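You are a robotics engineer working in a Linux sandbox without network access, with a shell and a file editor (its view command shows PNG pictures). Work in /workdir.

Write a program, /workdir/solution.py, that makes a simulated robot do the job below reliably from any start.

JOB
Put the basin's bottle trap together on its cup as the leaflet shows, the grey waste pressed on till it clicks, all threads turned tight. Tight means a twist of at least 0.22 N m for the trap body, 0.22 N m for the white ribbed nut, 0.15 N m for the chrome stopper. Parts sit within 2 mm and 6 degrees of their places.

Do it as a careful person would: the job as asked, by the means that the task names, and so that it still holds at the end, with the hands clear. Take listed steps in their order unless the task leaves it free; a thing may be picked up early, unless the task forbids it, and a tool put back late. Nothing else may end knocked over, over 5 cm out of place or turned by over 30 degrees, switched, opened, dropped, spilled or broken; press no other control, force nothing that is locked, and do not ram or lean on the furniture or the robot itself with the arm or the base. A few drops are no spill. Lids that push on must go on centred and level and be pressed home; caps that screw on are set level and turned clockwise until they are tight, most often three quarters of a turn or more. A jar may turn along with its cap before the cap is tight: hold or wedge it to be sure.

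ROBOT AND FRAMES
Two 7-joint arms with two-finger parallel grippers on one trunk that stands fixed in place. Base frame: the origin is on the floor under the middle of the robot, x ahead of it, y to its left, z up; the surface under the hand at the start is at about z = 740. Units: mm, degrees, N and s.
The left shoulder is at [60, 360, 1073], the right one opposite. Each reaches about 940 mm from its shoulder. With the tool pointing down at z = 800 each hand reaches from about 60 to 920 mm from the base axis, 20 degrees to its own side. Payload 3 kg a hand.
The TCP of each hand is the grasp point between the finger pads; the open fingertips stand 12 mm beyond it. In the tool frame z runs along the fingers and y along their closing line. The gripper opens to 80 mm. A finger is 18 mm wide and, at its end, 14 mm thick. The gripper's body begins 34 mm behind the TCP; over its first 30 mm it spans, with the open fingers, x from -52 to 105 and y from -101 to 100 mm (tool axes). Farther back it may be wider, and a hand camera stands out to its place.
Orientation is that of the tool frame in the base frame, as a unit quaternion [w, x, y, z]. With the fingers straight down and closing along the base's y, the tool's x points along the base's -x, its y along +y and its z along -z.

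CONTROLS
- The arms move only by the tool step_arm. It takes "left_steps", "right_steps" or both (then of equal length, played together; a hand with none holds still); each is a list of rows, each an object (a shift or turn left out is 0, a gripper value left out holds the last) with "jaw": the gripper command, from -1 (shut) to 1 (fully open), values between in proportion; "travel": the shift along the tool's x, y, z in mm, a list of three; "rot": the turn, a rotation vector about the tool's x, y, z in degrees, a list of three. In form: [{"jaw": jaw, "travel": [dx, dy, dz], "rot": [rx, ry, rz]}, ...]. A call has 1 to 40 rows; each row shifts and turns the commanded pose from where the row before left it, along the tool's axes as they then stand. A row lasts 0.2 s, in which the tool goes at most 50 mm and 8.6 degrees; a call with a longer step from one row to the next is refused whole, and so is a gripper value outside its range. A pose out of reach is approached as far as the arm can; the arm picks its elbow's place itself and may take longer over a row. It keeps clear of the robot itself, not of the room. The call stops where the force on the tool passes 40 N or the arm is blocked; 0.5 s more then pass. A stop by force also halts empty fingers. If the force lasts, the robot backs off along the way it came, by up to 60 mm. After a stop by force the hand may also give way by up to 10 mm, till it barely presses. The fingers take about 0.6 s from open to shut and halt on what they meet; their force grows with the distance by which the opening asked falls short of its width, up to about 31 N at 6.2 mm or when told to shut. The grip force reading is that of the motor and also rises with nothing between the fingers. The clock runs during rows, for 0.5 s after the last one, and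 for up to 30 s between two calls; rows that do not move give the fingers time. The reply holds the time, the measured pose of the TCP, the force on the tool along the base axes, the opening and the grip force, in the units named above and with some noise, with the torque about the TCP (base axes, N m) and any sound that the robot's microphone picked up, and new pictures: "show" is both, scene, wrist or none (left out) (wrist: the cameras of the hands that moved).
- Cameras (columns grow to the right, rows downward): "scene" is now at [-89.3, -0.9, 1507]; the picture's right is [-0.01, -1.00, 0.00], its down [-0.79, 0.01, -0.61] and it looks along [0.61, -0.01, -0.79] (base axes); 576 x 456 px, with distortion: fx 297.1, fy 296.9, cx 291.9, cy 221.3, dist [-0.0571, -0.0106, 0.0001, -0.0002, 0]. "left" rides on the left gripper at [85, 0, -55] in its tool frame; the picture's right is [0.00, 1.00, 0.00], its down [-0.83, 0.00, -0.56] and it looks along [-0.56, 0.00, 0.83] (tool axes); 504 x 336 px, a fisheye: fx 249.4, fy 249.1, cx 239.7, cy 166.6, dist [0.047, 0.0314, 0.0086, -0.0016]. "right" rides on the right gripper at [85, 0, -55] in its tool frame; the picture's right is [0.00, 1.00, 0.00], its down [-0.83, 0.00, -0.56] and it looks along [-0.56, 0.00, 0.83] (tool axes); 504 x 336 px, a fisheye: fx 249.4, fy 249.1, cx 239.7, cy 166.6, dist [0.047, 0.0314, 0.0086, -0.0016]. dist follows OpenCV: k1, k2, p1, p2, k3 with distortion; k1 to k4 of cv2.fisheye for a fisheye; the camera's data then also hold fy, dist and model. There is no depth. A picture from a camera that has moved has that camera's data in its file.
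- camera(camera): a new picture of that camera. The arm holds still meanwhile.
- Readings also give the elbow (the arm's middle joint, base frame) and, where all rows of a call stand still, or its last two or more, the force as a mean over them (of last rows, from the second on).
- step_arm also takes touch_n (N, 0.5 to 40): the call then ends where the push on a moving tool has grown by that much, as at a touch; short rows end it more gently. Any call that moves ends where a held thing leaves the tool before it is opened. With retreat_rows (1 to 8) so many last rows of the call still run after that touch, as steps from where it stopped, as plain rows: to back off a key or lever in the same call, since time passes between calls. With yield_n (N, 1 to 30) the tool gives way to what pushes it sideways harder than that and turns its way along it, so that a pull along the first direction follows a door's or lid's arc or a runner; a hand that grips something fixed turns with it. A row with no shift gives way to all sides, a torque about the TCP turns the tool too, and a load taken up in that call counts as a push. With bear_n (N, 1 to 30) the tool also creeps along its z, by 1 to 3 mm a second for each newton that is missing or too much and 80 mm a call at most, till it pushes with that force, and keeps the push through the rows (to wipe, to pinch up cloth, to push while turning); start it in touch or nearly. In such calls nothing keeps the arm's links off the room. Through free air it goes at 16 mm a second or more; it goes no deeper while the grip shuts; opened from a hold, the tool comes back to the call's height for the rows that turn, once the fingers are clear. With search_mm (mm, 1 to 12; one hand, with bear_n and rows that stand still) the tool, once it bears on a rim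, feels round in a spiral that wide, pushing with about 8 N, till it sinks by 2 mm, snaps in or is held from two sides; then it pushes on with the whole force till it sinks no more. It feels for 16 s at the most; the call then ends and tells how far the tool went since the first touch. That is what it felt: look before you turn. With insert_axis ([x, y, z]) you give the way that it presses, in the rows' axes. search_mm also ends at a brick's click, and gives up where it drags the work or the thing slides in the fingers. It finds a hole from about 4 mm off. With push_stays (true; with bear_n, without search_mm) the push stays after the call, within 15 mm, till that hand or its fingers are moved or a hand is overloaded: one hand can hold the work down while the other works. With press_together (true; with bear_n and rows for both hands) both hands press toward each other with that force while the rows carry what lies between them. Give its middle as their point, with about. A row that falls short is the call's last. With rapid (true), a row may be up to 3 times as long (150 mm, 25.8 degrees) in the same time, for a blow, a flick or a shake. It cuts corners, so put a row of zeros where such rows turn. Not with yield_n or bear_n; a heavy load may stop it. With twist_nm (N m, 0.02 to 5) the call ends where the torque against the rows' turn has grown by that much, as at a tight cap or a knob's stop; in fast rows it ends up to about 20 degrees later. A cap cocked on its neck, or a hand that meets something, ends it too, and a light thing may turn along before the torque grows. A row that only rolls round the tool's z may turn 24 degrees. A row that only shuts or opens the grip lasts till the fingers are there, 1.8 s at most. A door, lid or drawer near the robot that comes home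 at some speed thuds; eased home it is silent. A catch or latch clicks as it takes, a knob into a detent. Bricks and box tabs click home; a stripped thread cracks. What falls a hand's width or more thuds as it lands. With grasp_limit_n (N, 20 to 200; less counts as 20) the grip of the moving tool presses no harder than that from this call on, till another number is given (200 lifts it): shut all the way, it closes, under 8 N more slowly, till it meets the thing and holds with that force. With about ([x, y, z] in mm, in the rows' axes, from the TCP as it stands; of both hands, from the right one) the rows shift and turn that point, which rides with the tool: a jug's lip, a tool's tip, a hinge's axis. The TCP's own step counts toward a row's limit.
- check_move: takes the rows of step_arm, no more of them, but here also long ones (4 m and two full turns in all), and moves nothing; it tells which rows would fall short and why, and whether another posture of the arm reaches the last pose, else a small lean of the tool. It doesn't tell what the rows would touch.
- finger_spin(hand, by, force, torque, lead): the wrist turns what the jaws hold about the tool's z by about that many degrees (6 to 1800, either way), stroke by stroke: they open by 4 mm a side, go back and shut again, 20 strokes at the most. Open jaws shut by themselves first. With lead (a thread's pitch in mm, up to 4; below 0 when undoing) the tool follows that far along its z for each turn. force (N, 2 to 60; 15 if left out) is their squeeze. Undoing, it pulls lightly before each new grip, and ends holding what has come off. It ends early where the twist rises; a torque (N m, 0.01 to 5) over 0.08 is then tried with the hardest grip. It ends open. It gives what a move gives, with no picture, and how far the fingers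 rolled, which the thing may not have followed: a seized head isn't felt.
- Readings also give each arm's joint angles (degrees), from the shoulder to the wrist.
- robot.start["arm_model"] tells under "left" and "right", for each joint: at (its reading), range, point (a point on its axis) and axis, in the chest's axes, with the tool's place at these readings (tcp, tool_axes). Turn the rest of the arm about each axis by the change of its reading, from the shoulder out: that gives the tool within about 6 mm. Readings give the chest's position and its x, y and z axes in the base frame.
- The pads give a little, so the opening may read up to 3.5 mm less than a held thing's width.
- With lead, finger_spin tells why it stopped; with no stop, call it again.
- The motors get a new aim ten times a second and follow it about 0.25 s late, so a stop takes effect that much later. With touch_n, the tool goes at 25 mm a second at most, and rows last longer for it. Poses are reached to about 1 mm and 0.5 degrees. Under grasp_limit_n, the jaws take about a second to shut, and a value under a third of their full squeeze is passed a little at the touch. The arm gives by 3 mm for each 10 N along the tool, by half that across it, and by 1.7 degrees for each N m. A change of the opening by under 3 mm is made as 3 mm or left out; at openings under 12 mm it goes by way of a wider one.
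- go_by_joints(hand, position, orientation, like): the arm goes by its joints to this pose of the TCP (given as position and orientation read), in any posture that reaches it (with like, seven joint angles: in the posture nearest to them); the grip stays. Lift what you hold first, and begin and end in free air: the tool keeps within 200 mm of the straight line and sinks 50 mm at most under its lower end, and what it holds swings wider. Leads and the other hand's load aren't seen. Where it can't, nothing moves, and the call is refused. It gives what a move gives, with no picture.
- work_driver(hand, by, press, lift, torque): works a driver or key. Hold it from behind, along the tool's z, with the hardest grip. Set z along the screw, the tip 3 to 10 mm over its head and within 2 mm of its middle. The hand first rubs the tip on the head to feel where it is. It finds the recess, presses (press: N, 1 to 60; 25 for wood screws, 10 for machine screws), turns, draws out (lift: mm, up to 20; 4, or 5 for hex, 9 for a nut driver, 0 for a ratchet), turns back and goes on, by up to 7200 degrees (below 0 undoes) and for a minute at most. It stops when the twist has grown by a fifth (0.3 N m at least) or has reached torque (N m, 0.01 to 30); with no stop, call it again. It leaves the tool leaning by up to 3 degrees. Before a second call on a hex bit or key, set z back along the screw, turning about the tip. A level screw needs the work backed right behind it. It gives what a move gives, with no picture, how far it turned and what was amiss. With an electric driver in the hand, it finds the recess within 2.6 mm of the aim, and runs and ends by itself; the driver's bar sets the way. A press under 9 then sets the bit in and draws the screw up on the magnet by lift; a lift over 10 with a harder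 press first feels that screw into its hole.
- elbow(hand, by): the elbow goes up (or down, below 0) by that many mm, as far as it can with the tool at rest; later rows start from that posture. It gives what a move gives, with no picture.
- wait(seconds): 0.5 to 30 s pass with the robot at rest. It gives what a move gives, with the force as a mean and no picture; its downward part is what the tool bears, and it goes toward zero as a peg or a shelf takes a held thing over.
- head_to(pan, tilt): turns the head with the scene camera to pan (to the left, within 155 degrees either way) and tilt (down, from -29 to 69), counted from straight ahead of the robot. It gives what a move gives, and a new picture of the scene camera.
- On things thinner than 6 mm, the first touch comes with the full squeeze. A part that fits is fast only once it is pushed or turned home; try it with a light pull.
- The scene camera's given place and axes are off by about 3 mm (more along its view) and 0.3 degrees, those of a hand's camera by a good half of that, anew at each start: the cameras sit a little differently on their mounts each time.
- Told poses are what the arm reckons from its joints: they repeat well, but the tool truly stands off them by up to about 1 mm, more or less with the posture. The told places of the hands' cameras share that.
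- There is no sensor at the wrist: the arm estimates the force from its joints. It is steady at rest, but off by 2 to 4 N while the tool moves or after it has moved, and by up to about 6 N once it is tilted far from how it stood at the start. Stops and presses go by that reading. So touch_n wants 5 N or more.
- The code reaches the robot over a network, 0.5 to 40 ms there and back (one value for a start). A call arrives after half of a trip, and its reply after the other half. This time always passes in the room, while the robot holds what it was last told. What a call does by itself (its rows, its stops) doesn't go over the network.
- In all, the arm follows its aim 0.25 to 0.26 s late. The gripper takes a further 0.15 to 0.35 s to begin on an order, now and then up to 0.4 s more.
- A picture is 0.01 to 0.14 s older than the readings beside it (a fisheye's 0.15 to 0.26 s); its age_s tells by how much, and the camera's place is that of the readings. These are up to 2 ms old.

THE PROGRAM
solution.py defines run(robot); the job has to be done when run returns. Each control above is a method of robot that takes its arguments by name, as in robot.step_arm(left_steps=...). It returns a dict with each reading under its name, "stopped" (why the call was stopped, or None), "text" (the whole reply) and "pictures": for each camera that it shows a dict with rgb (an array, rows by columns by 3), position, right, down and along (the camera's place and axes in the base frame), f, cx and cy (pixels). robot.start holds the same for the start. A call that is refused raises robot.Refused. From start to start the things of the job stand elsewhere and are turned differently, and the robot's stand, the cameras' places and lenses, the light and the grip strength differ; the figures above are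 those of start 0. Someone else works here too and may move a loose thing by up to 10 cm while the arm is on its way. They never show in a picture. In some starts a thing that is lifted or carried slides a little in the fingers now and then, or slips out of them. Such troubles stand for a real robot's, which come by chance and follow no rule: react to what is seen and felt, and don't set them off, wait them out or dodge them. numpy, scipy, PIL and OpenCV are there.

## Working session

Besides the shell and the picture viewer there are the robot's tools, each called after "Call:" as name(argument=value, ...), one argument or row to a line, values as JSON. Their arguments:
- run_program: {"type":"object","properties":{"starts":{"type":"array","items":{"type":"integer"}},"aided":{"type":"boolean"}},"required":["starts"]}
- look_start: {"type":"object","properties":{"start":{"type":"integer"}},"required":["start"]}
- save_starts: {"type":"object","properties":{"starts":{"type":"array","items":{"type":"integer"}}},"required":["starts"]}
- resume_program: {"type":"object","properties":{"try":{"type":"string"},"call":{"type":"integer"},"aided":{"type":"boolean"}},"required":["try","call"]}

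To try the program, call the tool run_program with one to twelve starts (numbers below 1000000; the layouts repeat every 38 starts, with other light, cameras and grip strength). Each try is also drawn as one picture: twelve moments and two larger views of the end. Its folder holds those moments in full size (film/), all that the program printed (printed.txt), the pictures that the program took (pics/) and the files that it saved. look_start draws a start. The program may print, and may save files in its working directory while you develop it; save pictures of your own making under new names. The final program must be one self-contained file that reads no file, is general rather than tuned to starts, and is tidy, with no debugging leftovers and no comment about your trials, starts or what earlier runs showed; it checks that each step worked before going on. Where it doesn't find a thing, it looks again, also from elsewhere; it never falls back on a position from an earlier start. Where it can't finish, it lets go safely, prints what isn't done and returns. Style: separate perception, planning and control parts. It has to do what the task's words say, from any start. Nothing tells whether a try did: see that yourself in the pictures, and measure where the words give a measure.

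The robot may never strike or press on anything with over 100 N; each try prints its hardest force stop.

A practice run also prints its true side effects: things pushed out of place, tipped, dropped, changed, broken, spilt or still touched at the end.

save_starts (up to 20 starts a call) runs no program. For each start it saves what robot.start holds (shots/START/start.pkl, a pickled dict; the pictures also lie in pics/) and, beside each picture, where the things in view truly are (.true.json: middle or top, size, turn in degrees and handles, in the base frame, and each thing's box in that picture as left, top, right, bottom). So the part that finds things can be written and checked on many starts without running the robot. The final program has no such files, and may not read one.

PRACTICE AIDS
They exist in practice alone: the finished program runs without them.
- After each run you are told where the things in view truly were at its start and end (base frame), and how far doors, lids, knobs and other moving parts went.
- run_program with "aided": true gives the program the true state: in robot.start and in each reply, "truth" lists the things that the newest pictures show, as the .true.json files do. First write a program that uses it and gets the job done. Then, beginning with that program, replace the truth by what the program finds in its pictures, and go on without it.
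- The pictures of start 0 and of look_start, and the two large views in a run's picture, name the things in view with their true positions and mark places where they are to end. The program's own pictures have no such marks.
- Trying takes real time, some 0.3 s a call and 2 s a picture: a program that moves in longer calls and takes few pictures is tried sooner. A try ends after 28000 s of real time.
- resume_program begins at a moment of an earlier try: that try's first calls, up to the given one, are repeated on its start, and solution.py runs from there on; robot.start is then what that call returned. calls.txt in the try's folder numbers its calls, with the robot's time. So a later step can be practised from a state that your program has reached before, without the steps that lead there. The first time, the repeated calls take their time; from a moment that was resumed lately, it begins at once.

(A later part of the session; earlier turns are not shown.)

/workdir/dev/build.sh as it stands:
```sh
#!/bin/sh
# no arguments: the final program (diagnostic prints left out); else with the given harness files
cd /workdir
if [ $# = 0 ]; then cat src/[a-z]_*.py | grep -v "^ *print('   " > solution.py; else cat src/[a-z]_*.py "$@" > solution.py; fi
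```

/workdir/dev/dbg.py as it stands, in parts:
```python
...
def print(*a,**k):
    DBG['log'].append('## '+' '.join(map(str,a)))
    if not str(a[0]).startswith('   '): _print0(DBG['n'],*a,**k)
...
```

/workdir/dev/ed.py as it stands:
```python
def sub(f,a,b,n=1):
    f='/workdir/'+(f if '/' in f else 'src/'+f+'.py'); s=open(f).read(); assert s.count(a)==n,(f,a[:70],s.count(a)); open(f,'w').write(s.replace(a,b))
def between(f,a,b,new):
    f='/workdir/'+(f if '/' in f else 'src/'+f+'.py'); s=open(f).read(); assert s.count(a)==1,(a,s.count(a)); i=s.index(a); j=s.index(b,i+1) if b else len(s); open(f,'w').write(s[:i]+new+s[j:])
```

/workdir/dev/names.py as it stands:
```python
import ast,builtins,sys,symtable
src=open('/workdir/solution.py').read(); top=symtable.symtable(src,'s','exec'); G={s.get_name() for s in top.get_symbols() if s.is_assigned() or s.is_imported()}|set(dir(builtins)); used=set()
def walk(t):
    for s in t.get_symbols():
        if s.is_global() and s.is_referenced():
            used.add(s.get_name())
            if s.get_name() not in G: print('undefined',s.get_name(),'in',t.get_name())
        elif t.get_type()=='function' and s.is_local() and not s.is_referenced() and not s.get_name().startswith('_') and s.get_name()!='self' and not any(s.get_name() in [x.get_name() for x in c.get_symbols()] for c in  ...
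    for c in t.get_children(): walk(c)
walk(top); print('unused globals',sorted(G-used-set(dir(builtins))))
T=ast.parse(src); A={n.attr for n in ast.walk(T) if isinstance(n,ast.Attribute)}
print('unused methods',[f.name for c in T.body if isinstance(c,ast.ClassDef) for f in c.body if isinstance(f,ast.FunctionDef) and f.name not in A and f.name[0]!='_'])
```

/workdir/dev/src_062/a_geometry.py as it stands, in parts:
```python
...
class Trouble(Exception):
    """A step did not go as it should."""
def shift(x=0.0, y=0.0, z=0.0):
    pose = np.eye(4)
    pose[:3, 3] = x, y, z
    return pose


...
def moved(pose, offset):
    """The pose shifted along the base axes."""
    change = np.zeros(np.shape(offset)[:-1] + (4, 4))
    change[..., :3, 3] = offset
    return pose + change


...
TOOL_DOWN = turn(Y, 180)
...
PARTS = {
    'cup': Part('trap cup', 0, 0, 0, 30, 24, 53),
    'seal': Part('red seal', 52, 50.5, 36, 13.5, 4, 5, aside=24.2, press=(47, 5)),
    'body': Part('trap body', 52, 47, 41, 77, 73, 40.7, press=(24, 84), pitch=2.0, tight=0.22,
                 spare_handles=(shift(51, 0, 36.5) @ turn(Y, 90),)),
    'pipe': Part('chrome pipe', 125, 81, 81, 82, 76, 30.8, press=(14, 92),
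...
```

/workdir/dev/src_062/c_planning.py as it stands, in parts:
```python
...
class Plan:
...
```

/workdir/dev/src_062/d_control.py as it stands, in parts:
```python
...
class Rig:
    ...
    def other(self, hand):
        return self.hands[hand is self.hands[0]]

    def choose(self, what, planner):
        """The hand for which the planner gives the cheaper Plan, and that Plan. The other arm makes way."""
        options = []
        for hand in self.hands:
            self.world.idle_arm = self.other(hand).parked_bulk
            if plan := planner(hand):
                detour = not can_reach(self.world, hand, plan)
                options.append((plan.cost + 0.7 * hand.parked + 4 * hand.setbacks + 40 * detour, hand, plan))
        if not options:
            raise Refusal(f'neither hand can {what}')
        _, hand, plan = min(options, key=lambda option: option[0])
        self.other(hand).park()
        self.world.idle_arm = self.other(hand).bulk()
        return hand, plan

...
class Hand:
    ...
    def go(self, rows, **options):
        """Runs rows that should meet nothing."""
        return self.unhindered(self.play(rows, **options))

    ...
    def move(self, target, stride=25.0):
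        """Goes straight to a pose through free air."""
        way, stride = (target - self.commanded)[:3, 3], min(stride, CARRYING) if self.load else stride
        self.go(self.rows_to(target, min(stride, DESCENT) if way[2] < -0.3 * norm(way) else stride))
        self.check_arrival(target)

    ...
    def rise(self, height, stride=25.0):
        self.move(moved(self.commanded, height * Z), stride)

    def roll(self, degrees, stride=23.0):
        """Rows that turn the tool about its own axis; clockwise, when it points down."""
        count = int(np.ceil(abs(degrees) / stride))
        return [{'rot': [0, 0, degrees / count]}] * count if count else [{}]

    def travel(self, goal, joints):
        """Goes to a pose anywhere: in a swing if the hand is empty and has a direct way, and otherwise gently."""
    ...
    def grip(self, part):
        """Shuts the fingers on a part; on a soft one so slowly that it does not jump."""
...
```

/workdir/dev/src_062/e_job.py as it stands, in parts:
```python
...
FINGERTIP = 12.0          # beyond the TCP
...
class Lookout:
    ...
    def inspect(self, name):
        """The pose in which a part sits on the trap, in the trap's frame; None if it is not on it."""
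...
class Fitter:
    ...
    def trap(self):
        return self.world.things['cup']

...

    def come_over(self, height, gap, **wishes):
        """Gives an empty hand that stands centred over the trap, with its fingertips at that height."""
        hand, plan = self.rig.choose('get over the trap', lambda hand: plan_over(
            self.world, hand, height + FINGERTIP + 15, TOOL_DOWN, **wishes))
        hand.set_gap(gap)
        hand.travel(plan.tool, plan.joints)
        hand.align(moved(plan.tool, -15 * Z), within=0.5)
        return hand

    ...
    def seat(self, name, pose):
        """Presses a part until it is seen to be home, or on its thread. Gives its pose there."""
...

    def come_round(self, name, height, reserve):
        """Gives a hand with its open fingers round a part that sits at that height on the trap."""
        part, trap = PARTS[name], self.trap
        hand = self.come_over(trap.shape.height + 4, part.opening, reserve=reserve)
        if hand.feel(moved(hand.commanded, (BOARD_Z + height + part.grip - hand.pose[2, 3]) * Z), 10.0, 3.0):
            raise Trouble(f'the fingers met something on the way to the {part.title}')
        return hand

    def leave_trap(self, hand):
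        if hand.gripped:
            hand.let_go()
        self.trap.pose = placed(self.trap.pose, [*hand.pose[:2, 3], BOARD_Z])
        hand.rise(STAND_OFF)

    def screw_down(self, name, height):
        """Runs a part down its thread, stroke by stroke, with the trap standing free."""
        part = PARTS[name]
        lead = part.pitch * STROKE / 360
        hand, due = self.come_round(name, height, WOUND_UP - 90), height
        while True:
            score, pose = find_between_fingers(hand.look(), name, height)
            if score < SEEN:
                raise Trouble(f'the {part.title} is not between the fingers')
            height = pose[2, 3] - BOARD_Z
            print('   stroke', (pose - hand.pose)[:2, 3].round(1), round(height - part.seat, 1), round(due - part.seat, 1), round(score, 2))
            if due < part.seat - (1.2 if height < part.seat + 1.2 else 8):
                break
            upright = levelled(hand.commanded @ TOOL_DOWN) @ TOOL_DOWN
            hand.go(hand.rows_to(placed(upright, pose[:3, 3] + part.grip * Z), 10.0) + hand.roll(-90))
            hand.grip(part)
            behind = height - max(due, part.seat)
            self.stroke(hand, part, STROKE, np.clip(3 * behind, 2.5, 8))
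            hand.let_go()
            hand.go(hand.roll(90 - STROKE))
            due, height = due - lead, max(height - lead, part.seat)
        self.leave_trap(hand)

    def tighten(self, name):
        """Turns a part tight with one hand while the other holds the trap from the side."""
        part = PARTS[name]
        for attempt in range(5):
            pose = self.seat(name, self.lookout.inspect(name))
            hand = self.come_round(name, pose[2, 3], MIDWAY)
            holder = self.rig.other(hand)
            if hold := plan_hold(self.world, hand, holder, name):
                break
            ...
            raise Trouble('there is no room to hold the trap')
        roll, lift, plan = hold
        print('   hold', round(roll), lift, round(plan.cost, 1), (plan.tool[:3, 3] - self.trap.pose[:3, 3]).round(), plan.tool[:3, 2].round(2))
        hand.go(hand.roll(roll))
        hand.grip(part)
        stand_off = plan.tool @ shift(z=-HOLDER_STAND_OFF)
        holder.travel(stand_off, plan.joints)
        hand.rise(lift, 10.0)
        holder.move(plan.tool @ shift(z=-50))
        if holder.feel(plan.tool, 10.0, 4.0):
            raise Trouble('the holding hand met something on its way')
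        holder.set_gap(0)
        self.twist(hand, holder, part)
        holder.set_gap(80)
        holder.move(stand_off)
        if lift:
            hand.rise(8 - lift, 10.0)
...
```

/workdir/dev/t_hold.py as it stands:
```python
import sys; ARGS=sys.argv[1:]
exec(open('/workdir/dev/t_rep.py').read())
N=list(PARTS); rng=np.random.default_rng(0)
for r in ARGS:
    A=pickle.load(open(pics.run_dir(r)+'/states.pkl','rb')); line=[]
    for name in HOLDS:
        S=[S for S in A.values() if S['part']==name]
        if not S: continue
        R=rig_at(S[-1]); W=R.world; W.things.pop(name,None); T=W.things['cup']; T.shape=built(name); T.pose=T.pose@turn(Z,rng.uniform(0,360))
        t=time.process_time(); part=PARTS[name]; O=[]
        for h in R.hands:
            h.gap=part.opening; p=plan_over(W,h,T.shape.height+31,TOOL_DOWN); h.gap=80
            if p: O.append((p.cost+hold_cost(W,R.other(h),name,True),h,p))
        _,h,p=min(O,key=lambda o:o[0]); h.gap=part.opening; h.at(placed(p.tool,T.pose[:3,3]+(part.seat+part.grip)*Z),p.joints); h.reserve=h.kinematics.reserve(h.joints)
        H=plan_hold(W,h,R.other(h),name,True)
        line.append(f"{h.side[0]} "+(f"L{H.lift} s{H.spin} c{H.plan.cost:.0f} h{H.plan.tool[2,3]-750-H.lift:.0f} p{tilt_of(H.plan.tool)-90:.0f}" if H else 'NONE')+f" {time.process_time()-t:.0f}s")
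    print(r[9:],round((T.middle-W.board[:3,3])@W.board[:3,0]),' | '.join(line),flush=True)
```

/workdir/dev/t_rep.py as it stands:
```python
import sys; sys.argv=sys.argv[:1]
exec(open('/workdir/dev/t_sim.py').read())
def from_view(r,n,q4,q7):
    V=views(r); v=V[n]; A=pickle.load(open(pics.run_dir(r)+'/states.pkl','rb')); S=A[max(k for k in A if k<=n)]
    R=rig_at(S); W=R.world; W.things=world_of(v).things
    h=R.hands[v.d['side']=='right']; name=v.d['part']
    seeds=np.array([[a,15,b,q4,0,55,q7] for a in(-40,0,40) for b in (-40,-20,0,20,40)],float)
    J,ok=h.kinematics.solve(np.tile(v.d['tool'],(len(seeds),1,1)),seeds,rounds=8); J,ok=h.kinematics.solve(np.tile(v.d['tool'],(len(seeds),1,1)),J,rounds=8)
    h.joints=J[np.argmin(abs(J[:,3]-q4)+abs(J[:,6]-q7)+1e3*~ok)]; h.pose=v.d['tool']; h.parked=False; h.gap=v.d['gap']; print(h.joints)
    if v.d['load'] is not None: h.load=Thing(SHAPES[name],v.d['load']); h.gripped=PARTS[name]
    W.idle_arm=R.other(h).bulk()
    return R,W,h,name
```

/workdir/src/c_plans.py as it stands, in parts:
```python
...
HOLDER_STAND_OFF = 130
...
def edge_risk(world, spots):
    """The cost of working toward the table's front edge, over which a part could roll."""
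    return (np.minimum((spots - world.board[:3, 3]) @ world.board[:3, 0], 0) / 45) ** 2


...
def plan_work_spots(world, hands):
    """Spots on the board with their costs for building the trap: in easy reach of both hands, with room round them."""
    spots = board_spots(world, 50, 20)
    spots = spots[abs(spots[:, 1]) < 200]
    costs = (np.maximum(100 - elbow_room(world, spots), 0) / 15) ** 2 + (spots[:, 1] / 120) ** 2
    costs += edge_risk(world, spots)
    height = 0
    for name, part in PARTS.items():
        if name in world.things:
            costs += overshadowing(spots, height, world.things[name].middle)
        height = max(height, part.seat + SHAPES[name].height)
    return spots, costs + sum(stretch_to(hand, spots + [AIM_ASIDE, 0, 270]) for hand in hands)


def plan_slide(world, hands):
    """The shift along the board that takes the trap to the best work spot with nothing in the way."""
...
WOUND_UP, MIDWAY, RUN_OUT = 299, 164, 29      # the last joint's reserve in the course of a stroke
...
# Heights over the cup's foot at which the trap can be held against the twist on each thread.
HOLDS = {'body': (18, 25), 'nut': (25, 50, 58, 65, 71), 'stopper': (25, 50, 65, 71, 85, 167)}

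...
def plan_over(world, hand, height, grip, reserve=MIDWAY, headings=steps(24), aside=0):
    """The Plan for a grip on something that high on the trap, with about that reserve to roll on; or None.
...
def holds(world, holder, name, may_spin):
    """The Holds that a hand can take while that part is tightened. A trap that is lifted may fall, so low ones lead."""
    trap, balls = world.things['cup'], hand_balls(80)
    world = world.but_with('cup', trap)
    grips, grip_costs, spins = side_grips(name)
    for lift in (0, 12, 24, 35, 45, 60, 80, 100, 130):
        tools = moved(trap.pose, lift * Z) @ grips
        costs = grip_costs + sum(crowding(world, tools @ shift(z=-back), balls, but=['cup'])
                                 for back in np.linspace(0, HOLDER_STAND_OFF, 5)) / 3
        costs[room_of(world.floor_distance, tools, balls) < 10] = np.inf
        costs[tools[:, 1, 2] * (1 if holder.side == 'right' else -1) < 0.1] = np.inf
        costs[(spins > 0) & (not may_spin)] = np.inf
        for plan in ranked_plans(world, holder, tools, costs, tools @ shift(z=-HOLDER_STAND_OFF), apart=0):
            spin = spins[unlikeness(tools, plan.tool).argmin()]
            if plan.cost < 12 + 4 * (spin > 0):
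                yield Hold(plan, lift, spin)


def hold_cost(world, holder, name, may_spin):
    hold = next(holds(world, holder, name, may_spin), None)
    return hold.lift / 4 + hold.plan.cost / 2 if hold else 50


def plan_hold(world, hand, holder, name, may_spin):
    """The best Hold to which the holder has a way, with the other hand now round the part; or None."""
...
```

```bash
cd /workdir && export OMP_NUM_THREADS=1 OPENBLAS_NUM_THREADS=1 && sed -i 's/\bH\b/K/g' dev/t_hold.py && (head -19 dev/layouts.txt | xargs python dev/t_hold.py > /tmp/a.txt 2>&1 &) ; cd /workdir; tail -n +20 dev/layouts.txt | xargs python dev/t_hold.py 063_start121 > /tmp/b.txt 2>&1; sleep 15; cat /tmp/a.txt /tmp/b.txt
```

```text
1 -6 l L45 s0 c2 h25 p3 2s | l L0 s135 c5 h71 p-0 3s | r L0 s0 c0 h167 p7 3s
49 33 l L45 s60 c4 h25 p3 1s | l L0 s150 c6 h71 p-0 0s | r L0 s0 c0 h167 p7 0s
57 20 r L45 s0 c0 h25 p3 1s | r L0 s195 c6 h71 p-0 1s | r L0 s0 c0 h167 p7 0s
23 18 l L45 s0 c0 h25 p3 1s | l L0 s0 c0 h71 p-0 0s | l L0 s0 c0 h167 p7 0s
102 -3 l L45 s0 c0 h25 p4 1s | l L0 s75 c4 h71 p-0 0s | l L0 s0 c0 h167 p7 0s
3 -60 l L45 s0 c0 h25 p3 1s | r L0 s0 c0 h71 p-0 1s | r L0 s0 c0 h167 p7 0s
4 -21 r L45 s0 c0 h25 p4 1s | l L0 s165 c6 h71 p0 1s | l L0 s0 c0 h167 p7 0s
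5 -22 l L45 s0 c0 h25 p3 1s | r L0 s0 c0 h71 p0 0s | l L0 s0 c0 h167 p7 0s
6 -25 r L45 s0 c0 h25 p4 1s | l L0 s75 c4 h71 p0 1s | l L0 s0 c0 h167 p7 0s
7 -77 r L45 s0 c0 h25 p4 1s | l L0 s0 c1 h71 p0 1s | l L0 s0 c0 h167 p7 1s
8 -36 r L45 s0 c0 h25 p3 1s | l L0 s120 c5 h71 p0 1s | r L0 s0 c0 h167 p7 0s
47 0 r L45 s0 c0 h25 p3 1s | r L0 s0 c0 h71 p0 1s | l L0 s0 c0 h167 p7 0s
13 -2 l L45 s0 c0 h25 p4 1s | l L0 s0 c5 h71 p0 0s | l L0 s0 c0 h167 p7 0s
14 102 r L45 s0 c0 h25 p4 1s | l L0 s60 c4 h71 p-0 1s | l L0 s0 c0 h167 p7 0s
15 -25 l L45 s0 c1 h18 p4 1s | r L0 s0 c0 h71 p-0 1s | l L0 s0 c0 h167 p0 0s
21 -8 l L45 s0 c0 h25 p3 1s | l L0 s0 c0 h71 p-0 0s | r L0 s0 c0 h167 p7 0s
100 -40 r L45 s0 c0 h25 p3 1s | r L0 s0 c0 h71 p-0 1s | r L0 s0 c0 h167 p7 1s
101 -46 r L45 s0 c0 h25 p4 1s | l L0 s0 c0 h71 p-0 0s | l L0 s0 c0 h167 p7 0s
103 -26 r L45 s0 c0 h25 p4 1s | l L0 s105 c4 h71 p-0 1s | r L0 s0 c0 h167 p7 0s
121 -96 r L45 s105 c4 h18 p3 2s
104 -42 r L45 s0 c0 h25 p4 1s | l L0 s165 c5 h71 p-0 3s | r L0 s0 c0 h167 p7 3s
105 -80 r L45 s0 c0 h25 p3 1s | r L0 s210 c6 h71 p-0 1s | r L0 s0 c0 h167 p7 0s
106 3 r L45 s0 c0 h25 p4 1s | r L0 s0 c1 h71 p-0 1s | l L0 s0 c0 h167 p7 0s
109 36 r L45 s0 c0 h18 p4 1s | r L0 s150 c5 h71 p-0 0s | r L0 s0 c0 h167 p7 0s
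110 -8 r L45 s0 c0 h25 p4 1s | l L0 s75 c4 h71 p-0 1s | l L0 s0 c0 h167 p7 0s
74 -77 r L45 s0 c0 h25 p3 1s | r L0 s0 c2 h71 p0 1s | r L0 s0 c0 h167 p7 1s
37 -82 r L45 s0 c0 h25 p4 1s | l L0 s90 c4 h71 p0 0s | l L0 s0 c0 h167 p7 0s
48 -42 r L45 s0 c0 h25 p4 1s | l L0 s0 c0 h71 p-0 1s | l L0 s0 c0 h167 p7 1s
50 -3 r L45 s0 c0 h25 p3 1s | l L0 s135 c5 h71 p-0 1s | r L0 s0 c0 h167 p7 0s
55 -22 r L45 s0 c0 h25 p3 1s | r L0 s60 c5 h71 p-0 1s | r L0 s0 c0 h167 p7 0s
56 65 r L45 s0 c0 h25 p4 1s | l L0 s180 c6 h71 p0 1s | r L0 s0 c0 h167 p7 0s
58 -80 l L45 s0 c0 h25 p3 1s | r L0 s0 c0 h71 p0 0s | r L0 s0 c0 h167 p7 1s
40 -13 l L45 s0 c0 h25 p3 1s | l L0 s135 c5 h71 p0 1s | l L0 s0 c0 h167 p7 1s
54 -13 
60 53 r L45 s0 c0 h25 p4 1s | l L0 s0 c0 h71 p0 1s | l L0 s0 c0 h167 p7 0s
107 20 r L45 s0 c0 h25 p3 1s | l L0 s0 c1 h71 p0 1s | r L0 s0 c0 h167 p7 0s
108 61 r L45 s0 c0 h25 p4 1s | r L0 s0 c4 h71 p-0 1s | r L0 s0 c0 h167 p7 1s
111 -22 l L45 s0 c0 h25 p3 1s | r L0 s225 c6 h71 p0 0s | l L0 s0 c0 h167 p7 0s
76 -78 r L45 s0 c0 h25 p4 1s | l L0 s60 c4 h71 p-0 1s | r L0 s0 c0 h167 p7 0s
```

```bash
cd /workdir && export OMP_NUM_THREADS=1 OPENBLAS_NUM_THREADS=1 && PYTHONPATH=dev python - <<'EOF'
from ed import sub, between
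sub('src/c_plans.py',"""{'body': (18, 25), 'nut': (25, 50, 58, 65, 71), 'stopper': (25, 50, 65, 71, 85, 167)}""","""{'body': (18, 26), 'nut': (26, 50, 65, 71), 'stopper': (26, 50, 71, 85, 167)}""")
sub('src/c_plans.py',"(0, 12, 24, 35, 45, 60, 80, 100, 130)","(0, 12, 24, 37, 45, 60, 80, 100, 130)")
sub('src/c_plans.py',"""    costs += edge_risk(world, spots)
    height = 0""","""    costs += 2 * edge_risk(world, spots)
    height = 0""")
sub('src/e_job.py','''    def come_over(self, height, gap, **wishes):
        """Gives an empty hand that stands centred over the trap, with its fingertips at that height."""
        hand, plan = self.rig.choose('get over the trap', lambda hand: plan_over(
            self.world, hand, height + FINGERTIP + 15, TOOL_DOWN, **wishes))
''','''    def come_over(self, height, gap, burdens=(0, 0), **wishes):
        """Gives an empty hand that stands centred over the trap, with its fingertips at that height."""
        hand, plan = self.rig.choose('get over the trap', lambda hand: plan_over(
            self.world, hand, height + FINGERTIP + 15, TOOL_DOWN, **wishes), burdens)
''')
sub('src/d_control.py','''    def choose(self, what, planner):
        """The hand for which the planner gives the cheaper Plan, and that Plan. The other arm makes way."""
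        options = []
        for hand in self.hands:
''','''    def choose(self, what, planner, burdens=(0, 0)):
        """The hand whose Plan is the cheaper with its burden added, and that Plan. The other arm makes way."""
        options = []
        for hand, burden in zip(self.hands, burdens):
''')
sub('src/d_control.py','''(plan.cost + 0.7 * hand.parked''','''(plan.cost + burden + 0.7 * hand.parked''')
sub('src/e_job.py','''    def come_round(self, name, height, reserve):''','''    def come_round(self, name, height, **wishes):''')
sub('src/e_job.py','''part.opening, reserve=reserve)''','''part.opening, **wishes)''')
sub('src/e_job.py','''self.come_round(name, height, WOUND_UP - 90), height''','''self.come_round(name, height, reserve=WOUND_UP - 90), height''')
between('src/e_job.py','    def tighten(self, name):','        holder.move(plan.tool @ shift(z=-50))','''    def find_hold(self, name):
        """Gives a hand that stands round the part and a Hold for the other, turning or sliding the trap if need be."""
        part, world, hands = PARTS[name], self.world, self.rig.hands
        for attempt in range(6):
            pose, may_spin = self.seat(name, self.lookout.inspect(name)), attempt in (0, 1, 4)
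            burdens = [hold_cost(world, holder, name, may_spin) for holder in hands[::-1]]
            hand = self.come_round(name, pose[2, 3], burdens=burdens)
            hold = plan_hold(world, hand, self.rig.other(hand), name, may_spin)
            if hold and not hold.spin:
                return hand, hold
            spin = hold.spin if hold else 80
            print('   spin', spin, hold and hold.lift)
            hand.go(hand.roll(min(hand.reserve - RUN_OUT - spin, 0)))
            hand.grip(part)
            if attempt and not hold:
                hand.move(moved(hand.commanded, plan_slide(world, hands)), 8.0)
            hand.go(hand.roll(spin))
            self.leave_trap(hand)
        raise Trouble('there is no room to hold the trap')

    def tighten(self, name):
        """Turns a part tight with one hand while the other holds the trap from the side."""
        hand, hold = self.find_hold(name)
        part, holder, plan, lift = PARTS[name], self.rig.other(hand), hold.plan, hold.lift
        print('   hold', round(hold.roll), lift, round(plan.cost, 1), (plan.tool[:3, 3] - self.trap.pose[:3, 3]).round(), plan.tool[:3, 2].round(2))
        hand.go(hand.roll(hold.roll))
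        hand.grip(part)
        stand_off = plan.tool @ shift(z=-HOLDER_STAND_OFF)
        holder.travel(stand_off, plan.joints)
        hand.rise(lift, 10.0)
''')
EOF
awk 'length>120 && !/print\(.   /{print FILENAME": "FNR}' src/*.py; python dev/t_hold.py 063_start121 060_start103 060_start107; grep -h "^##    hold" runs/060_start10[0-3]/log.txt; sh dev/lq.sh 055_start47:236-243
```

```text
121 -96 r L37 s120 c5 h26 p3 2s
103 -26 l L37 s60 c7 h26 p3 1s | l L0 s60 c4 h71 p-0 2s | r L0 s0 c0 h167 p7 3s
107 20 r L37 s0 c3 h26 p4 1s | l L0 s150 c6 h71 p0 1s | r L0 s0 c0 h167 p7 0s
##    hold -112 70 0.6 [-3. -1. 88.] [ 0.97  0.21 -0.12]
##    hold -43 45 0.1 [-0.  3. 70.] [ 0.1  -0.99  0.  ]
##    hold -19 45 2.8 [ 1.  3. 70.] [-0.26 -0.97  0.  ]
##    hold 21 45 2.2 [-2. -2. 63.] [ 0.58  0.8  -0.12]
##    hold -43 45 3.2 [ 1. -3. 63.] [-0.36  0.93 -0.12]
##    hold -4 0 0.3 [ -1.  -3. 167.] [ 0.26  0.96 -0.12]
##    hold -38 45 0.0 [ 2. -2. 70.] [-0.58  0.8  -0.12]
##    hold -38 45 2.7 [ 2. -2. 63.] [-0.58  0.8  -0.12]
##    hold 10 0 0.0 [ -1.  -3. 167.] [ 0.36  0.93 -0.12]
##    hold -22 130 8.7 [  1.   3. 155.] [-0.31 -0.95 -0.  ]
##    hold -25 45 0.0 [  0.   3. 131.] [-0.1  -0.96 -0.24]
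##    hold -66 0 0.0 [ -1.   3. 167.] [ 0.45 -0.88 -0.12]
-- 055_start47
239 rise>move l [558.9 -8.0 903.6] F[0.2 -1.1 -0.3] g27.2/0 STOP LEFT
##  trap body: the left hand was stopped: stopped in row 5 (left hand): LEFTded pose is now the measured one.
240 free_hand>feel r [404.6 -220.8 819.2] F[1.8 3.1 0.6] g80.0/0
242 free_hand>feel l [558.8 -8.0 958.2] F[-0.1 -1.7 -0.3] g57.0/0
```

```bash
cd /workdir; sh dev/build.sh dev/dbg.py; python -c "import solution"; python dev/names.py | grep -v "unused local"; rm -rf dev/src_064; cp -r src dev/src_064; pgrep -fa "t_sim|t_hold" | head -3; df -h /workdir | tail -1
```

```text
undefined STATE in _resume
unused globals []
unused methods []
/dev/vda        252G  9.8G   72G  12% /
```

Call:
run_program(
  starts=[124,125,126,127,128,129,130,131,132,133,134,135],
  aided=false,
)

```text
start 124: the program ran to its end; ended at 1601 s after 835 calls; force stops 1, the hardest at 40 N; side effects: none; picture: runs/064_start124/film.png
truly, at the start (base frame, mm): trap cup middle [531.0, 26.0, 776.0], turned -33.0 degrees; red seal middle [498.0, 194.0, 760.0], turned -80.0 degrees; chrome pipe middle [762.0, -155.0, 796.0], turned 46.0 degrees; blue washer middle [454.0, -113.0, 744.0], turned -37.0 degrees; black gasket middle [705.0, -187.0, 761.0], turned -80.0 degrees; chrome strainer middle [411.0, 236.0, 752.0], turned -85.0 degrees; trap body middle [408.0, 378.0, 767.0], turned -147.0 degrees; white ribbed nut middle [654.0, 173.0, 761.0], turned 72.0 degrees; grey waste middle [678.0, -53.0, 775.0], turned 150.0 degrees; chrome stopper middle [431.0, 94.0, 752.0], turned 67.0 degrees; trap parts board middle [593.0, 58.0, 749.0], turned -80.0 degrees
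truly, at the end (base frame, mm): trap cup middle [558.0, 59.0, 776.0], turned 67.0 degrees; red seal middle [558.0, 59.0, 788.0], turned 56.0 degrees; chrome pipe middle [558.0, 59.0, 877.0], turned -130.0 degrees; black gasket middle [558.0, 58.0, 937.0], turned 77.0 degrees; chrome strainer middle [558.0, 59.0, 938.0], turned -89.0 degrees; trap body middle [546.0, 68.0, 833.0], turned 144.0 degrees; white ribbed nut middle [558.0, 59.0, 877.0], turned 4.0 degrees; grey waste middle [558.0, 59.0, 930.0], turned -92.0 degrees; chrome stopper middle [558.0, 59.0, 956.0], turned -98.0 degrees
170 While fitting the trap body: the left hand was stopped: stopped in row 8 (left hand): the held thing left the tool; the commanded pose is now the measured one.
348 While fitting the blue washer: the right hand was stopped: stopped in row 19 (right hand): the held thing left the tool; the commanded pose is now the measured one.
673 While fitting the chrome stopper: the right hand was stopped: stopped in row 5 (right hand): the held thing left the tool; the commanded pose is now the measured one.
833 The trap is put together.
calls 835 pictures 154 cpu 207

start 125: the program ran to its end; ended at 1428 s after 752 calls; force stops 0; side effects: none; picture: runs/064_start125/film.png
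truly, at the start (base frame, mm): trap cup middle [500.0, 81.0, 776.0], turned -106.0 degrees; red seal middle [455.0, 236.0, 760.0], turned -84.0 degrees; chrome pipe middle [539.0, -16.0, 796.0], turned 144.0 degrees; blue washer middle [629.0, -76.0, 754.0], turned 82.0 degrees; black gasket middle [641.0, -155.0, 761.0], turned -84.0 degrees; chrome strainer middle [644.0, 345.0, 756.0], turned 91.0 degrees; trap body middle [533.0, 382.0, 775.0], turned 87.0 degrees; white ribbed nut middle [386.0, 86.0, 757.0], turned -128.0 degrees; grey waste middle [724.0, -103.0, 770.0], turned 158.0 degrees; chrome stopper middle [622.0, 57.0, 762.0], turned -32.0 degrees; trap parts board middle [542.0, 95.0, 749.0], turned -84.0 degrees
truly, at the end (base frame, mm): trap cup middle [567.0, 179.0, 776.0], turned -126.0 degrees; red seal middle [567.0, 179.0, 788.0], turned -58.0 degrees; chrome pipe middle [567.0, 179.0, 877.0], turned 169.0 degrees; black gasket middle [566.0, 179.0, 937.0], turned 88.0 degrees; chrome strainer middle [567.0, 179.0, 938.0], turned 158.0 degrees; trap body middle [577.0, 190.0, 833.0], turned 45.0 degrees; white ribbed nut middle [567.0, 179.0, 877.0], turned -72.0 degrees; grey waste middle [567.0, 179.0, 930.0], turned -19.0 degrees; chrome stopper middle [567.0, 179.0, 956.0], turned 176.0 degrees
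750 The trap is put together.
calls 752 pictures 135 cpu 154

start 126: the program ran to its end; ended at 1465 s after 772 calls; force stops 0; side effects: none; picture: runs/064_start126/film.png
truly, at the start (base frame, mm): trap cup middle [550.0, 117.0, 776.0], turned 42.0 degrees; red seal middle [456.0, 295.0, 760.0], turned -80.0 degrees; chrome pipe middle [551.0, -168.0, 796.0], turned -117.0 degrees; blue washer middle [436.0, 55.0, 754.0], turned 78.0 degrees; black gasket middle [663.0, -86.0, 761.0], turned -80.0 degrees; chrome strainer middle [650.0, 21.0, 756.0], turned -27.0 degrees; trap body middle [561.0, 499.0, 771.0], turned 48.0 degrees; white ribbed nut middle [597.0, 270.0, 761.0], turned -179.0 degrees; grey waste middle [470.0, -92.0, 775.0], turned -112.0 degrees; chrome stopper middle [424.0, 172.0, 762.0], turned -132.0 degrees; trap parts board middle [550.0, 159.0, 749.0], turned -80.0 degrees; trap leaflet middle [887.0, 166.0, 873.0], turned -67.0 degrees
truly, at the end (base frame, mm): trap cup middle [554.0, 135.0, 776.0], turned 97.0 degrees; red seal middle [553.0, 136.0, 788.0], turned -18.0 degrees; chrome pipe middle [554.0, 135.0, 877.0], turned -161.0 degrees; black gasket middle [553.0, 135.0, 937.0], turned 52.0 degrees; chrome strainer middle [553.0, 135.0, 938.0], turned 52.0 degrees; trap body middle [547.0, 149.0, 833.0], turned 114.0 degrees; white ribbed nut middle [554.0, 135.0, 877.0], turned 105.0 degrees; grey waste middle [554.0, 135.0, 930.0], turned -13.0 degrees; chrome stopper middle [554.0, 135.0, 956.0], turned 147.0 degrees
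29 While fitting the trap cup: the trap cup no longer lies as it did.
770 The trap is put together.
calls 772 pictures 141 cpu 165

start 127: the program ran to its end; ended at 1440 s after 788 calls; force stops 0; side effects: none; picture: runs/064_start127/film.png
truly, at the start (base frame, mm): trap cup middle [702.0, 7.0, 776.0], turned 178.0 degrees; red seal middle [619.0, 95.0, 760.0], turned -93.0 degrees; chrome pipe middle [816.0, 26.0, 796.0], turned 72.0 degrees; blue washer middle [844.0, -163.0, 744.0], turned 22.0 degrees; black gasket middle [741.0, -321.0, 761.0], turned -93.0 degrees; chrome strainer middle [555.0, -95.0, 756.0], turned 177.0 degrees; trap body middle [803.0, 155.0, 775.0], turned -79.0 degrees; white ribbed nut middle [692.0, 239.0, 761.0], turned 11.0 degrees; grey waste middle [537.0, -309.0, 775.0], turned -97.0 degrees; chrome stopper middle [532.0, 46.0, 752.0], turned 52.0 degrees; trap parts board middle [682.0, -58.0, 749.0], turned -93.0 degrees
truly, at the end (base frame, mm): trap cup middle [698.0, -35.0, 776.0], turned -155.0 degrees; red seal middle [698.0, -35.0, 788.0], turned -145.0 degrees; chrome pipe middle [698.0, -35.0, 877.0], turned 23.0 degrees; black gasket middle [697.0, -35.0, 937.0], turned 141.0 degrees; chrome strainer middle [698.0, -35.0, 938.0], turned 77.0 degrees; trap body middle [704.0, -21.0, 833.0], turned 67.0 degrees; white ribbed nut middle [698.0, -35.0, 877.0], turned 9.0 degrees; grey waste middle [698.0, -35.0, 930.0], turned 70.0 degrees; chrome stopper middle [698.0, -35.0, 956.0], turned 71.0 degrees
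786 The trap is put together.
calls 788 pictures 140 cpu 116

start 128: the program ran to its end; ended at 1485 s after 798 calls; force stops 0; side effects: none; picture: runs/064_start128/film.png
truly, at the start (base frame, mm): trap cup middle [508.0, -118.0, 776.0], turned 56.0 degrees; red seal middle [531.0, 80.0, 760.0], turned -93.0 degrees; chrome pipe middle [641.0, -72.0, 796.0], turned -96.0 degrees; blue washer middle [473.0, -352.0, 754.0], turned 107.0 degrees; black gasket middle [652.0, -336.0, 761.0], turned -93.0 degrees; chrome strainer middle [691.0, -230.0, 756.0], turned 53.0 degrees; trap body middle [465.0, 216.0, 772.0], turned -135.0 degrees; white ribbed nut middle [471.0, -27.0, 761.0], turned -63.0 degrees; grey waste middle [601.0, -192.0, 775.0], turned -63.0 degrees; chrome stopper middle [736.0, 156.0, 762.0], turned 101.0 degrees; trap parts board middle [594.0, -73.0, 749.0], turned -93.0 degrees
truly, at the end (base frame, mm): trap cup middle [670.0, 26.0, 776.0], turned 101.0 degrees; red seal middle [670.0, 26.0, 788.0], turned -44.0 degrees; chrome pipe middle [670.0, 26.0, 877.0], turned -46.0 degrees; black gasket middle [669.0, 26.0, 937.0], turned 35.0 degrees; chrome strainer middle [670.0, 26.0, 938.0], turned -151.0 degrees; trap body middle [666.0, 41.0, 833.0], turned 103.0 degrees; white ribbed nut middle [670.0, 26.0, 877.0], turned 78.0 degrees; grey waste middle [670.0, 26.0, 930.0], turned 142.0 degrees; chrome stopper middle [670.0, 26.0, 956.0], turned -67.0 degrees
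331 While fitting the blue washer: the fingers met something on the way to the blue washer.
796 The trap is put together.
calls 798 pictures 138 cpu 161

start 129: the program ran to its end; ended at 1361 s after 747 calls; force stops 0; side effects: none; picture: runs/064_start129/film.png
truly, at the start (base frame, mm): trap cup middle [473.0, -108.0, 776.0], turned -100.0 degrees; red seal middle [482.0, 114.0, 760.0], turned -95.0 degrees; chrome pipe middle [410.0, -20.0, 796.0], turned -52.0 degrees; blue washer middle [398.0, -181.0, 754.0], turned 23.0 degrees; black gasket middle [582.0, -307.0, 761.0], turned -95.0 degrees; chrome strainer middle [690.0, -85.0, 747.0], turned -75.0 degrees; trap body middle [716.0, 122.0, 770.0], turned -71.0 degrees; white ribbed nut middle [400.0, 158.0, 757.0], turned 25.0 degrees; grey waste middle [402.0, -356.0, 775.0], turned 178.0 degrees; chrome stopper middle [542.0, 89.0, 762.0], turned 103.0 degrees; trap parts board middle [537.0, -41.0, 749.0], turned -95.0 degrees
truly, at the end (base frame, mm): trap cup middle [515.0, -122.0, 776.0], turned -89.0 degrees; red seal middle [515.0, -122.0, 788.0], turned -11.0 degrees; chrome pipe middle [515.0, -122.0, 877.0], turned 150.0 degrees; black gasket middle [515.0, -122.0, 937.0], turned 130.0 degrees; chrome strainer middle [515.0, -122.0, 938.0], turned 139.0 degrees; trap body middle [524.0, -110.0, 833.0], turned 50.0 degrees; white ribbed nut middle [515.0, -122.0, 877.0], turned -39.0 degrees; grey waste middle [515.0, -122.0, 930.0], turned 173.0 degrees; chrome stopper middle [515.0, -122.0, 956.0], turned 67.0 degrees
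556 While fitting the chrome strainer: the right hand was stopped: stopped in row 9 (right hand): the held thing left the tool; the commanded pose is now the measured one.
744 The trap is put together.
calls 747 pictures 137 cpu 135

start 130: the program ran to its end; ended at 1654 s after 860 calls; force stops 0; side effects: none; picture: runs/064_start130/film.png
truly, at the start (base frame, mm): trap cup middle [667.0, 2.0, 776.0], turned 153.0 degrees; red seal middle [593.0, 211.0, 760.0], turned -80.0 degrees; chrome pipe middle [872.0, 9.0, 786.0], turned 47.0 degrees; blue washer middle [573.0, 80.0, 754.0], turned -71.0 degrees; black gasket middle [802.0, -168.0, 761.0], turned -80.0 degrees; chrome strainer middle [616.0, 435.0, 746.0], turned 12.0 degrees; trap body middle [830.0, 163.0, 772.0], turned 10.0 degrees; white ribbed nut middle [698.0, 305.0, 761.0], turned -178.0 degrees; grey waste middle [550.0, -46.0, 770.0], turned -76.0 degrees; chrome stopper middle [856.0, -250.0, 752.0], turned 32.0 degrees; trap parts board middle [688.0, 76.0, 749.0], turned -80.0 degrees
truly, at the end (base frame, mm): trap cup middle [698.0, 13.0, 776.0], turned 69.0 degrees; chrome pipe middle [698.0, 13.0, 877.0], turned 129.0 degrees; black gasket middle [698.0, 14.0, 937.0], turned -31.0 degrees; chrome strainer middle [698.0, 13.0, 938.0], turned 159.0 degrees; trap body middle [712.0, 8.0, 833.0], turned -19.0 degrees; white ribbed nut middle [698.0, 13.0, 877.0], turned 91.0 degrees; grey waste middle [698.0, 13.0, 930.0], turned 107.0 degrees; chrome stopper middle [698.0, 13.0, 956.0], turned -53.0 degrees
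30 While fitting the trap cup: the trap cup no longer lies as it did.
132 While fitting the trap body: the fingers met something on the way to the trap body.
657 While fitting the chrome strainer: the left hand was stopped: stopped in row 11 (left hand): the held thing left the tool; the commanded pose is now the measured one.
858 The trap is put together.
calls 860 pictures 154 cpu 171

start 131: the program ran to its end; ended at 1691 s after 899 calls; force stops 0; side effects: none; picture: runs/064_start131/film.png
truly, at the start (base frame, mm): trap cup middle [534.0, -106.0, 776.0], turned 65.0 degrees; red seal middle [534.0, 40.0, 760.0], turned -87.0 degrees; chrome pipe middle [609.0, -247.0, 796.0], turned -121.0 degrees; blue washer middle [764.0, -172.0, 751.0], turned 71.0 degrees; black gasket middle [693.0, -363.0, 761.0], turned -87.0 degrees; chrome strainer middle [617.0, 21.0, 756.0], turned -17.0 degrees; trap body middle [642.0, 131.0, 775.0], turned 112.0 degrees; white ribbed nut middle [592.0, 228.0, 760.0], turned -139.0 degrees; grey waste middle [681.0, -288.0, 775.0], turned 112.0 degrees; chrome stopper middle [457.0, -238.0, 752.0], turned -31.0 degrees; trap parts board middle [611.0, -107.0, 749.0], turned -87.0 degrees
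truly, at the end (base frame, mm): trap cup middle [598.0, -136.0, 776.0], turned -18.0 degrees; red seal middle [597.0, -137.0, 788.0], turned 117.0 degrees; chrome pipe middle [598.0, -136.0, 877.0], turned -86.0 degrees; black gasket middle [598.0, -137.0, 937.0], turned -146.0 degrees; chrome strainer middle [598.0, -137.0, 938.0], turned -69.0 degrees; trap body middle [610.0, -145.0, 833.0], turned -37.0 degrees; white ribbed nut middle [598.0, -136.0, 877.0], turned -9.0 degrees; grey waste middle [598.0, -136.0, 930.0], turned -8.0 degrees; chrome stopper middle [598.0, -136.0, 956.0], turned 97.0 degrees
732 While fitting the chrome strainer: the chrome strainer does not go home.
896 The trap is put together.
calls 899 pictures 164 cpu 170

start 132: the program ran to its end; ended at 1413 s after 786 calls; force stops 0; side effects: none; picture: runs/064_start132/film.png
truly, at the start (base frame, mm): trap cup middle [630.0, 103.0, 776.0], turned -154.0 degrees; red seal middle [537.0, 177.0, 760.0], turned -90.0 degrees; chrome pipe middle [731.0, -165.0, 796.0], turned 159.0 degrees; blue washer middle [686.0, -68.0, 754.0], turned 12.0 degrees; black gasket middle [677.0, -233.0, 761.0], turned -90.0 degrees; chrome strainer middle [627.0, 191.0, 756.0], turned 51.0 degrees; trap body middle [527.0, 348.0, 774.0], turned 152.0 degrees; white ribbed nut middle [487.0, 49.0, 761.0], turned -69.0 degrees; grey waste middle [524.0, -203.0, 775.0], turned 89.0 degrees; chrome stopper middle [729.0, 274.0, 762.0], turned -37.0 degrees; trap parts board middle [607.0, 27.0, 749.0], turned -90.0 degrees
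truly, at the end (base frame, mm): trap cup middle [667.0, 65.0, 776.0], turned -121.0 degrees; red seal middle [667.0, 66.0, 788.0], turned -42.0 degrees; chrome pipe middle [667.0, 66.0, 877.0], turned 96.0 degrees; black gasket middle [666.0, 65.0, 937.0], turned 72.0 degrees; chrome strainer middle [667.0, 65.0, 938.0], turned -167.0 degrees; trap body middle [668.0, 80.0, 833.0], turned 86.0 degrees; white ribbed nut middle [667.0, 65.0, 877.0], turned -135.0 degrees; grey waste middle [667.0, 65.0, 930.0], turned 175.0 degrees; chrome stopper middle [667.0, 65.0, 956.0], turned 122.0 degrees
29 While fitting the trap cup: the trap cup no longer lies as it did.
784 The trap is put together.
calls 786 pictures 142 cpu 115

start 133: the program ran to its end; ended at 1585 s after 832 calls; force stops 1, the hardest at 40 N; side effects: none; picture: runs/064_start133/film.png
truly, at the start (base frame, mm): trap cup middle [507.0, -123.0, 776.0], turned -65.0 degrees; red seal middle [500.0, 5.0, 760.0], turned -101.0 degrees; chrome pipe middle [428.0, -410.0, 796.0], turned -110.0 degrees; blue washer middle [389.0, -465.0, 754.0], turned 130.0 degrees; black gasket middle [560.0, -424.0, 761.0], turned -101.0 degrees; chrome strainer middle [618.0, 51.0, 756.0], turned 163.0 degrees; trap body middle [678.0, -208.0, 771.0], turned -69.0 degrees; white ribbed nut middle [418.0, 48.0, 757.0], turned -51.0 degrees; grey waste middle [501.0, -294.0, 775.0], turned 167.0 degrees; chrome stopper middle [421.0, -169.0, 762.0], turned -117.0 degrees; trap parts board middle [541.0, -156.0, 749.0], turned -101.0 degrees
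truly, at the end (base frame, mm): trap cup middle [570.0, -110.0, 776.0], turned 61.0 degrees; red seal middle [570.0, -110.0, 788.0], turned 1.0 degrees; chrome pipe middle [570.0, -110.0, 877.0], turned -113.0 degrees; black gasket middle [570.0, -110.0, 937.0], turned 67.0 degrees; chrome strainer middle [570.0, -110.0, 938.0], turned 24.0 degrees; trap body middle [555.0, -108.0, 833.0], turned 174.0 degrees; white ribbed nut middle [570.0, -110.0, 877.0], turned 13.0 degrees; grey waste middle [570.0, -110.0, 930.0], turned 155.0 degrees; chrome stopper middle [570.0, -110.0, 956.0], turned 37.0 degrees
148 While fitting the trap body: the right hand was stopped: stopped in row 7 (right hand): the held thing left the tool; the commanded pose is now the measured one.
602 While fitting the chrome strainer: the left hand was stopped: stopped in row 8 (left hand): the held thing left the tool; the commanded pose is now the measured one.
623 While fitting the chrome strainer: the left hand was stopped: stopped in row 5 (left hand): the held thing left the tool; the commanded pose is now the measured one.
690 While fitting the chrome stopper: the chrome stopper no longer lies as it did.
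830 The trap is put together.
calls 832 pictures 148 cpu 172

start 134: the program ran to its end; ended at 1534 s after 839 calls; force stops 0; side effects: none; picture: runs/064_start134/film.png
truly, at the start (base frame, mm): trap cup middle [533.0, 176.0, 776.0], turned -92.0 degrees; red seal middle [512.0, 268.0, 760.0], turned -75.0 degrees; chrome pipe middle [633.0, 35.0, 796.0], turned -72.0 degrees; blue washer middle [722.0, -37.0, 754.0], turned -166.0 degrees; black gasket middle [752.0, -93.0, 761.0], turned -75.0 degrees; chrome strainer middle [662.0, 243.0, 756.0], turned 34.0 degrees; trap body middle [659.0, 369.0, 775.0], turned -9.0 degrees; white ribbed nut middle [411.0, 342.0, 759.0], turned 150.0 degrees; grey waste middle [610.0, -173.0, 775.0], turned 110.0 degrees; chrome stopper middle [760.0, 194.0, 755.0], turned 90.0 degrees; trap parts board middle [618.0, 141.0, 749.0], turned -75.0 degrees; trap leaflet middle [939.0, 363.0, 873.0], turned -90.0 degrees
truly, at the end (base frame, mm): trap cup middle [559.0, 120.0, 776.0], turned 111.0 degrees; red seal middle [558.0, 121.0, 788.0], turned 160.0 degrees; chrome pipe middle [559.0, 121.0, 877.0], turned 116.0 degrees; black gasket middle [559.0, 120.0, 937.0], turned 85.0 degrees; chrome strainer middle [559.0, 121.0, 938.0], turned -24.0 degrees; trap body middle [557.0, 105.0, 833.0], turned -99.0 degrees; white ribbed nut middle [559.0, 120.0, 877.0], turned -21.0 degrees; grey waste middle [559.0, 120.0, 930.0], turned -14.0 degrees; chrome stopper middle [559.0, 120.0, 956.0], turned 178.0 degrees
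truly, parts that move: entrance handle turns from 0 (shut) to 35 (open) degrees: -0 at the start, -0 to -0 on the way, -0 at the end
837 The trap is put together.
calls 839 pictures 156 cpu 156

start 135: the program ran to its end; ended at 1399 s after 756 calls; force stops 0; side effects: none; picture: runs/064_start135/film.png
truly, at the start (base frame, mm): trap cup middle [528.0, -206.0, 776.0], turned 53.0 degrees; red seal middle [567.0, -15.0, 760.0], turned -103.0 degrees; chrome pipe middle [759.0, -197.0, 786.0], turned 71.0 degrees; blue washer middle [455.0, -62.0, 744.0], turned -63.0 degrees; black gasket middle [613.0, -445.0, 761.0], turned -103.0 degrees; chrome strainer middle [686.0, -112.0, 756.0], turned -36.0 degrees; trap body middle [771.0, 100.0, 774.0], turned 34.0 degrees; white ribbed nut middle [581.0, 178.0, 758.0], turned -43.0 degrees; grey waste middle [707.0, -466.0, 765.0], turned 120.0 degrees; chrome stopper middle [595.0, -344.0, 762.0], turned 80.0 degrees; trap parts board middle [602.0, -176.0, 749.0], turned -103.0 degrees
truly, at the end (base frame, mm): trap cup middle [655.0, 64.0, 776.0], turned -35.0 degrees; red seal middle [654.0, 64.0, 788.0], turned 114.0 degrees; chrome pipe middle [655.0, 64.0, 877.0], turned -45.0 degrees; black gasket middle [655.0, 64.0, 937.0], turned 8.0 degrees; chrome strainer middle [654.0, 64.0, 938.0], turned 21.0 degrees; trap body middle [669.0, 58.0, 833.0], turned -23.0 degrees; white ribbed nut middle [655.0, 64.0, 877.0], turned 121.0 degrees; grey waste middle [655.0, 64.0, 930.0], turned -37.0 degrees; chrome stopper middle [655.0, 64.0, 956.0], turned -29.0 degrees
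754 The trap is put together.
calls 756 pictures 134 cpu 136
```

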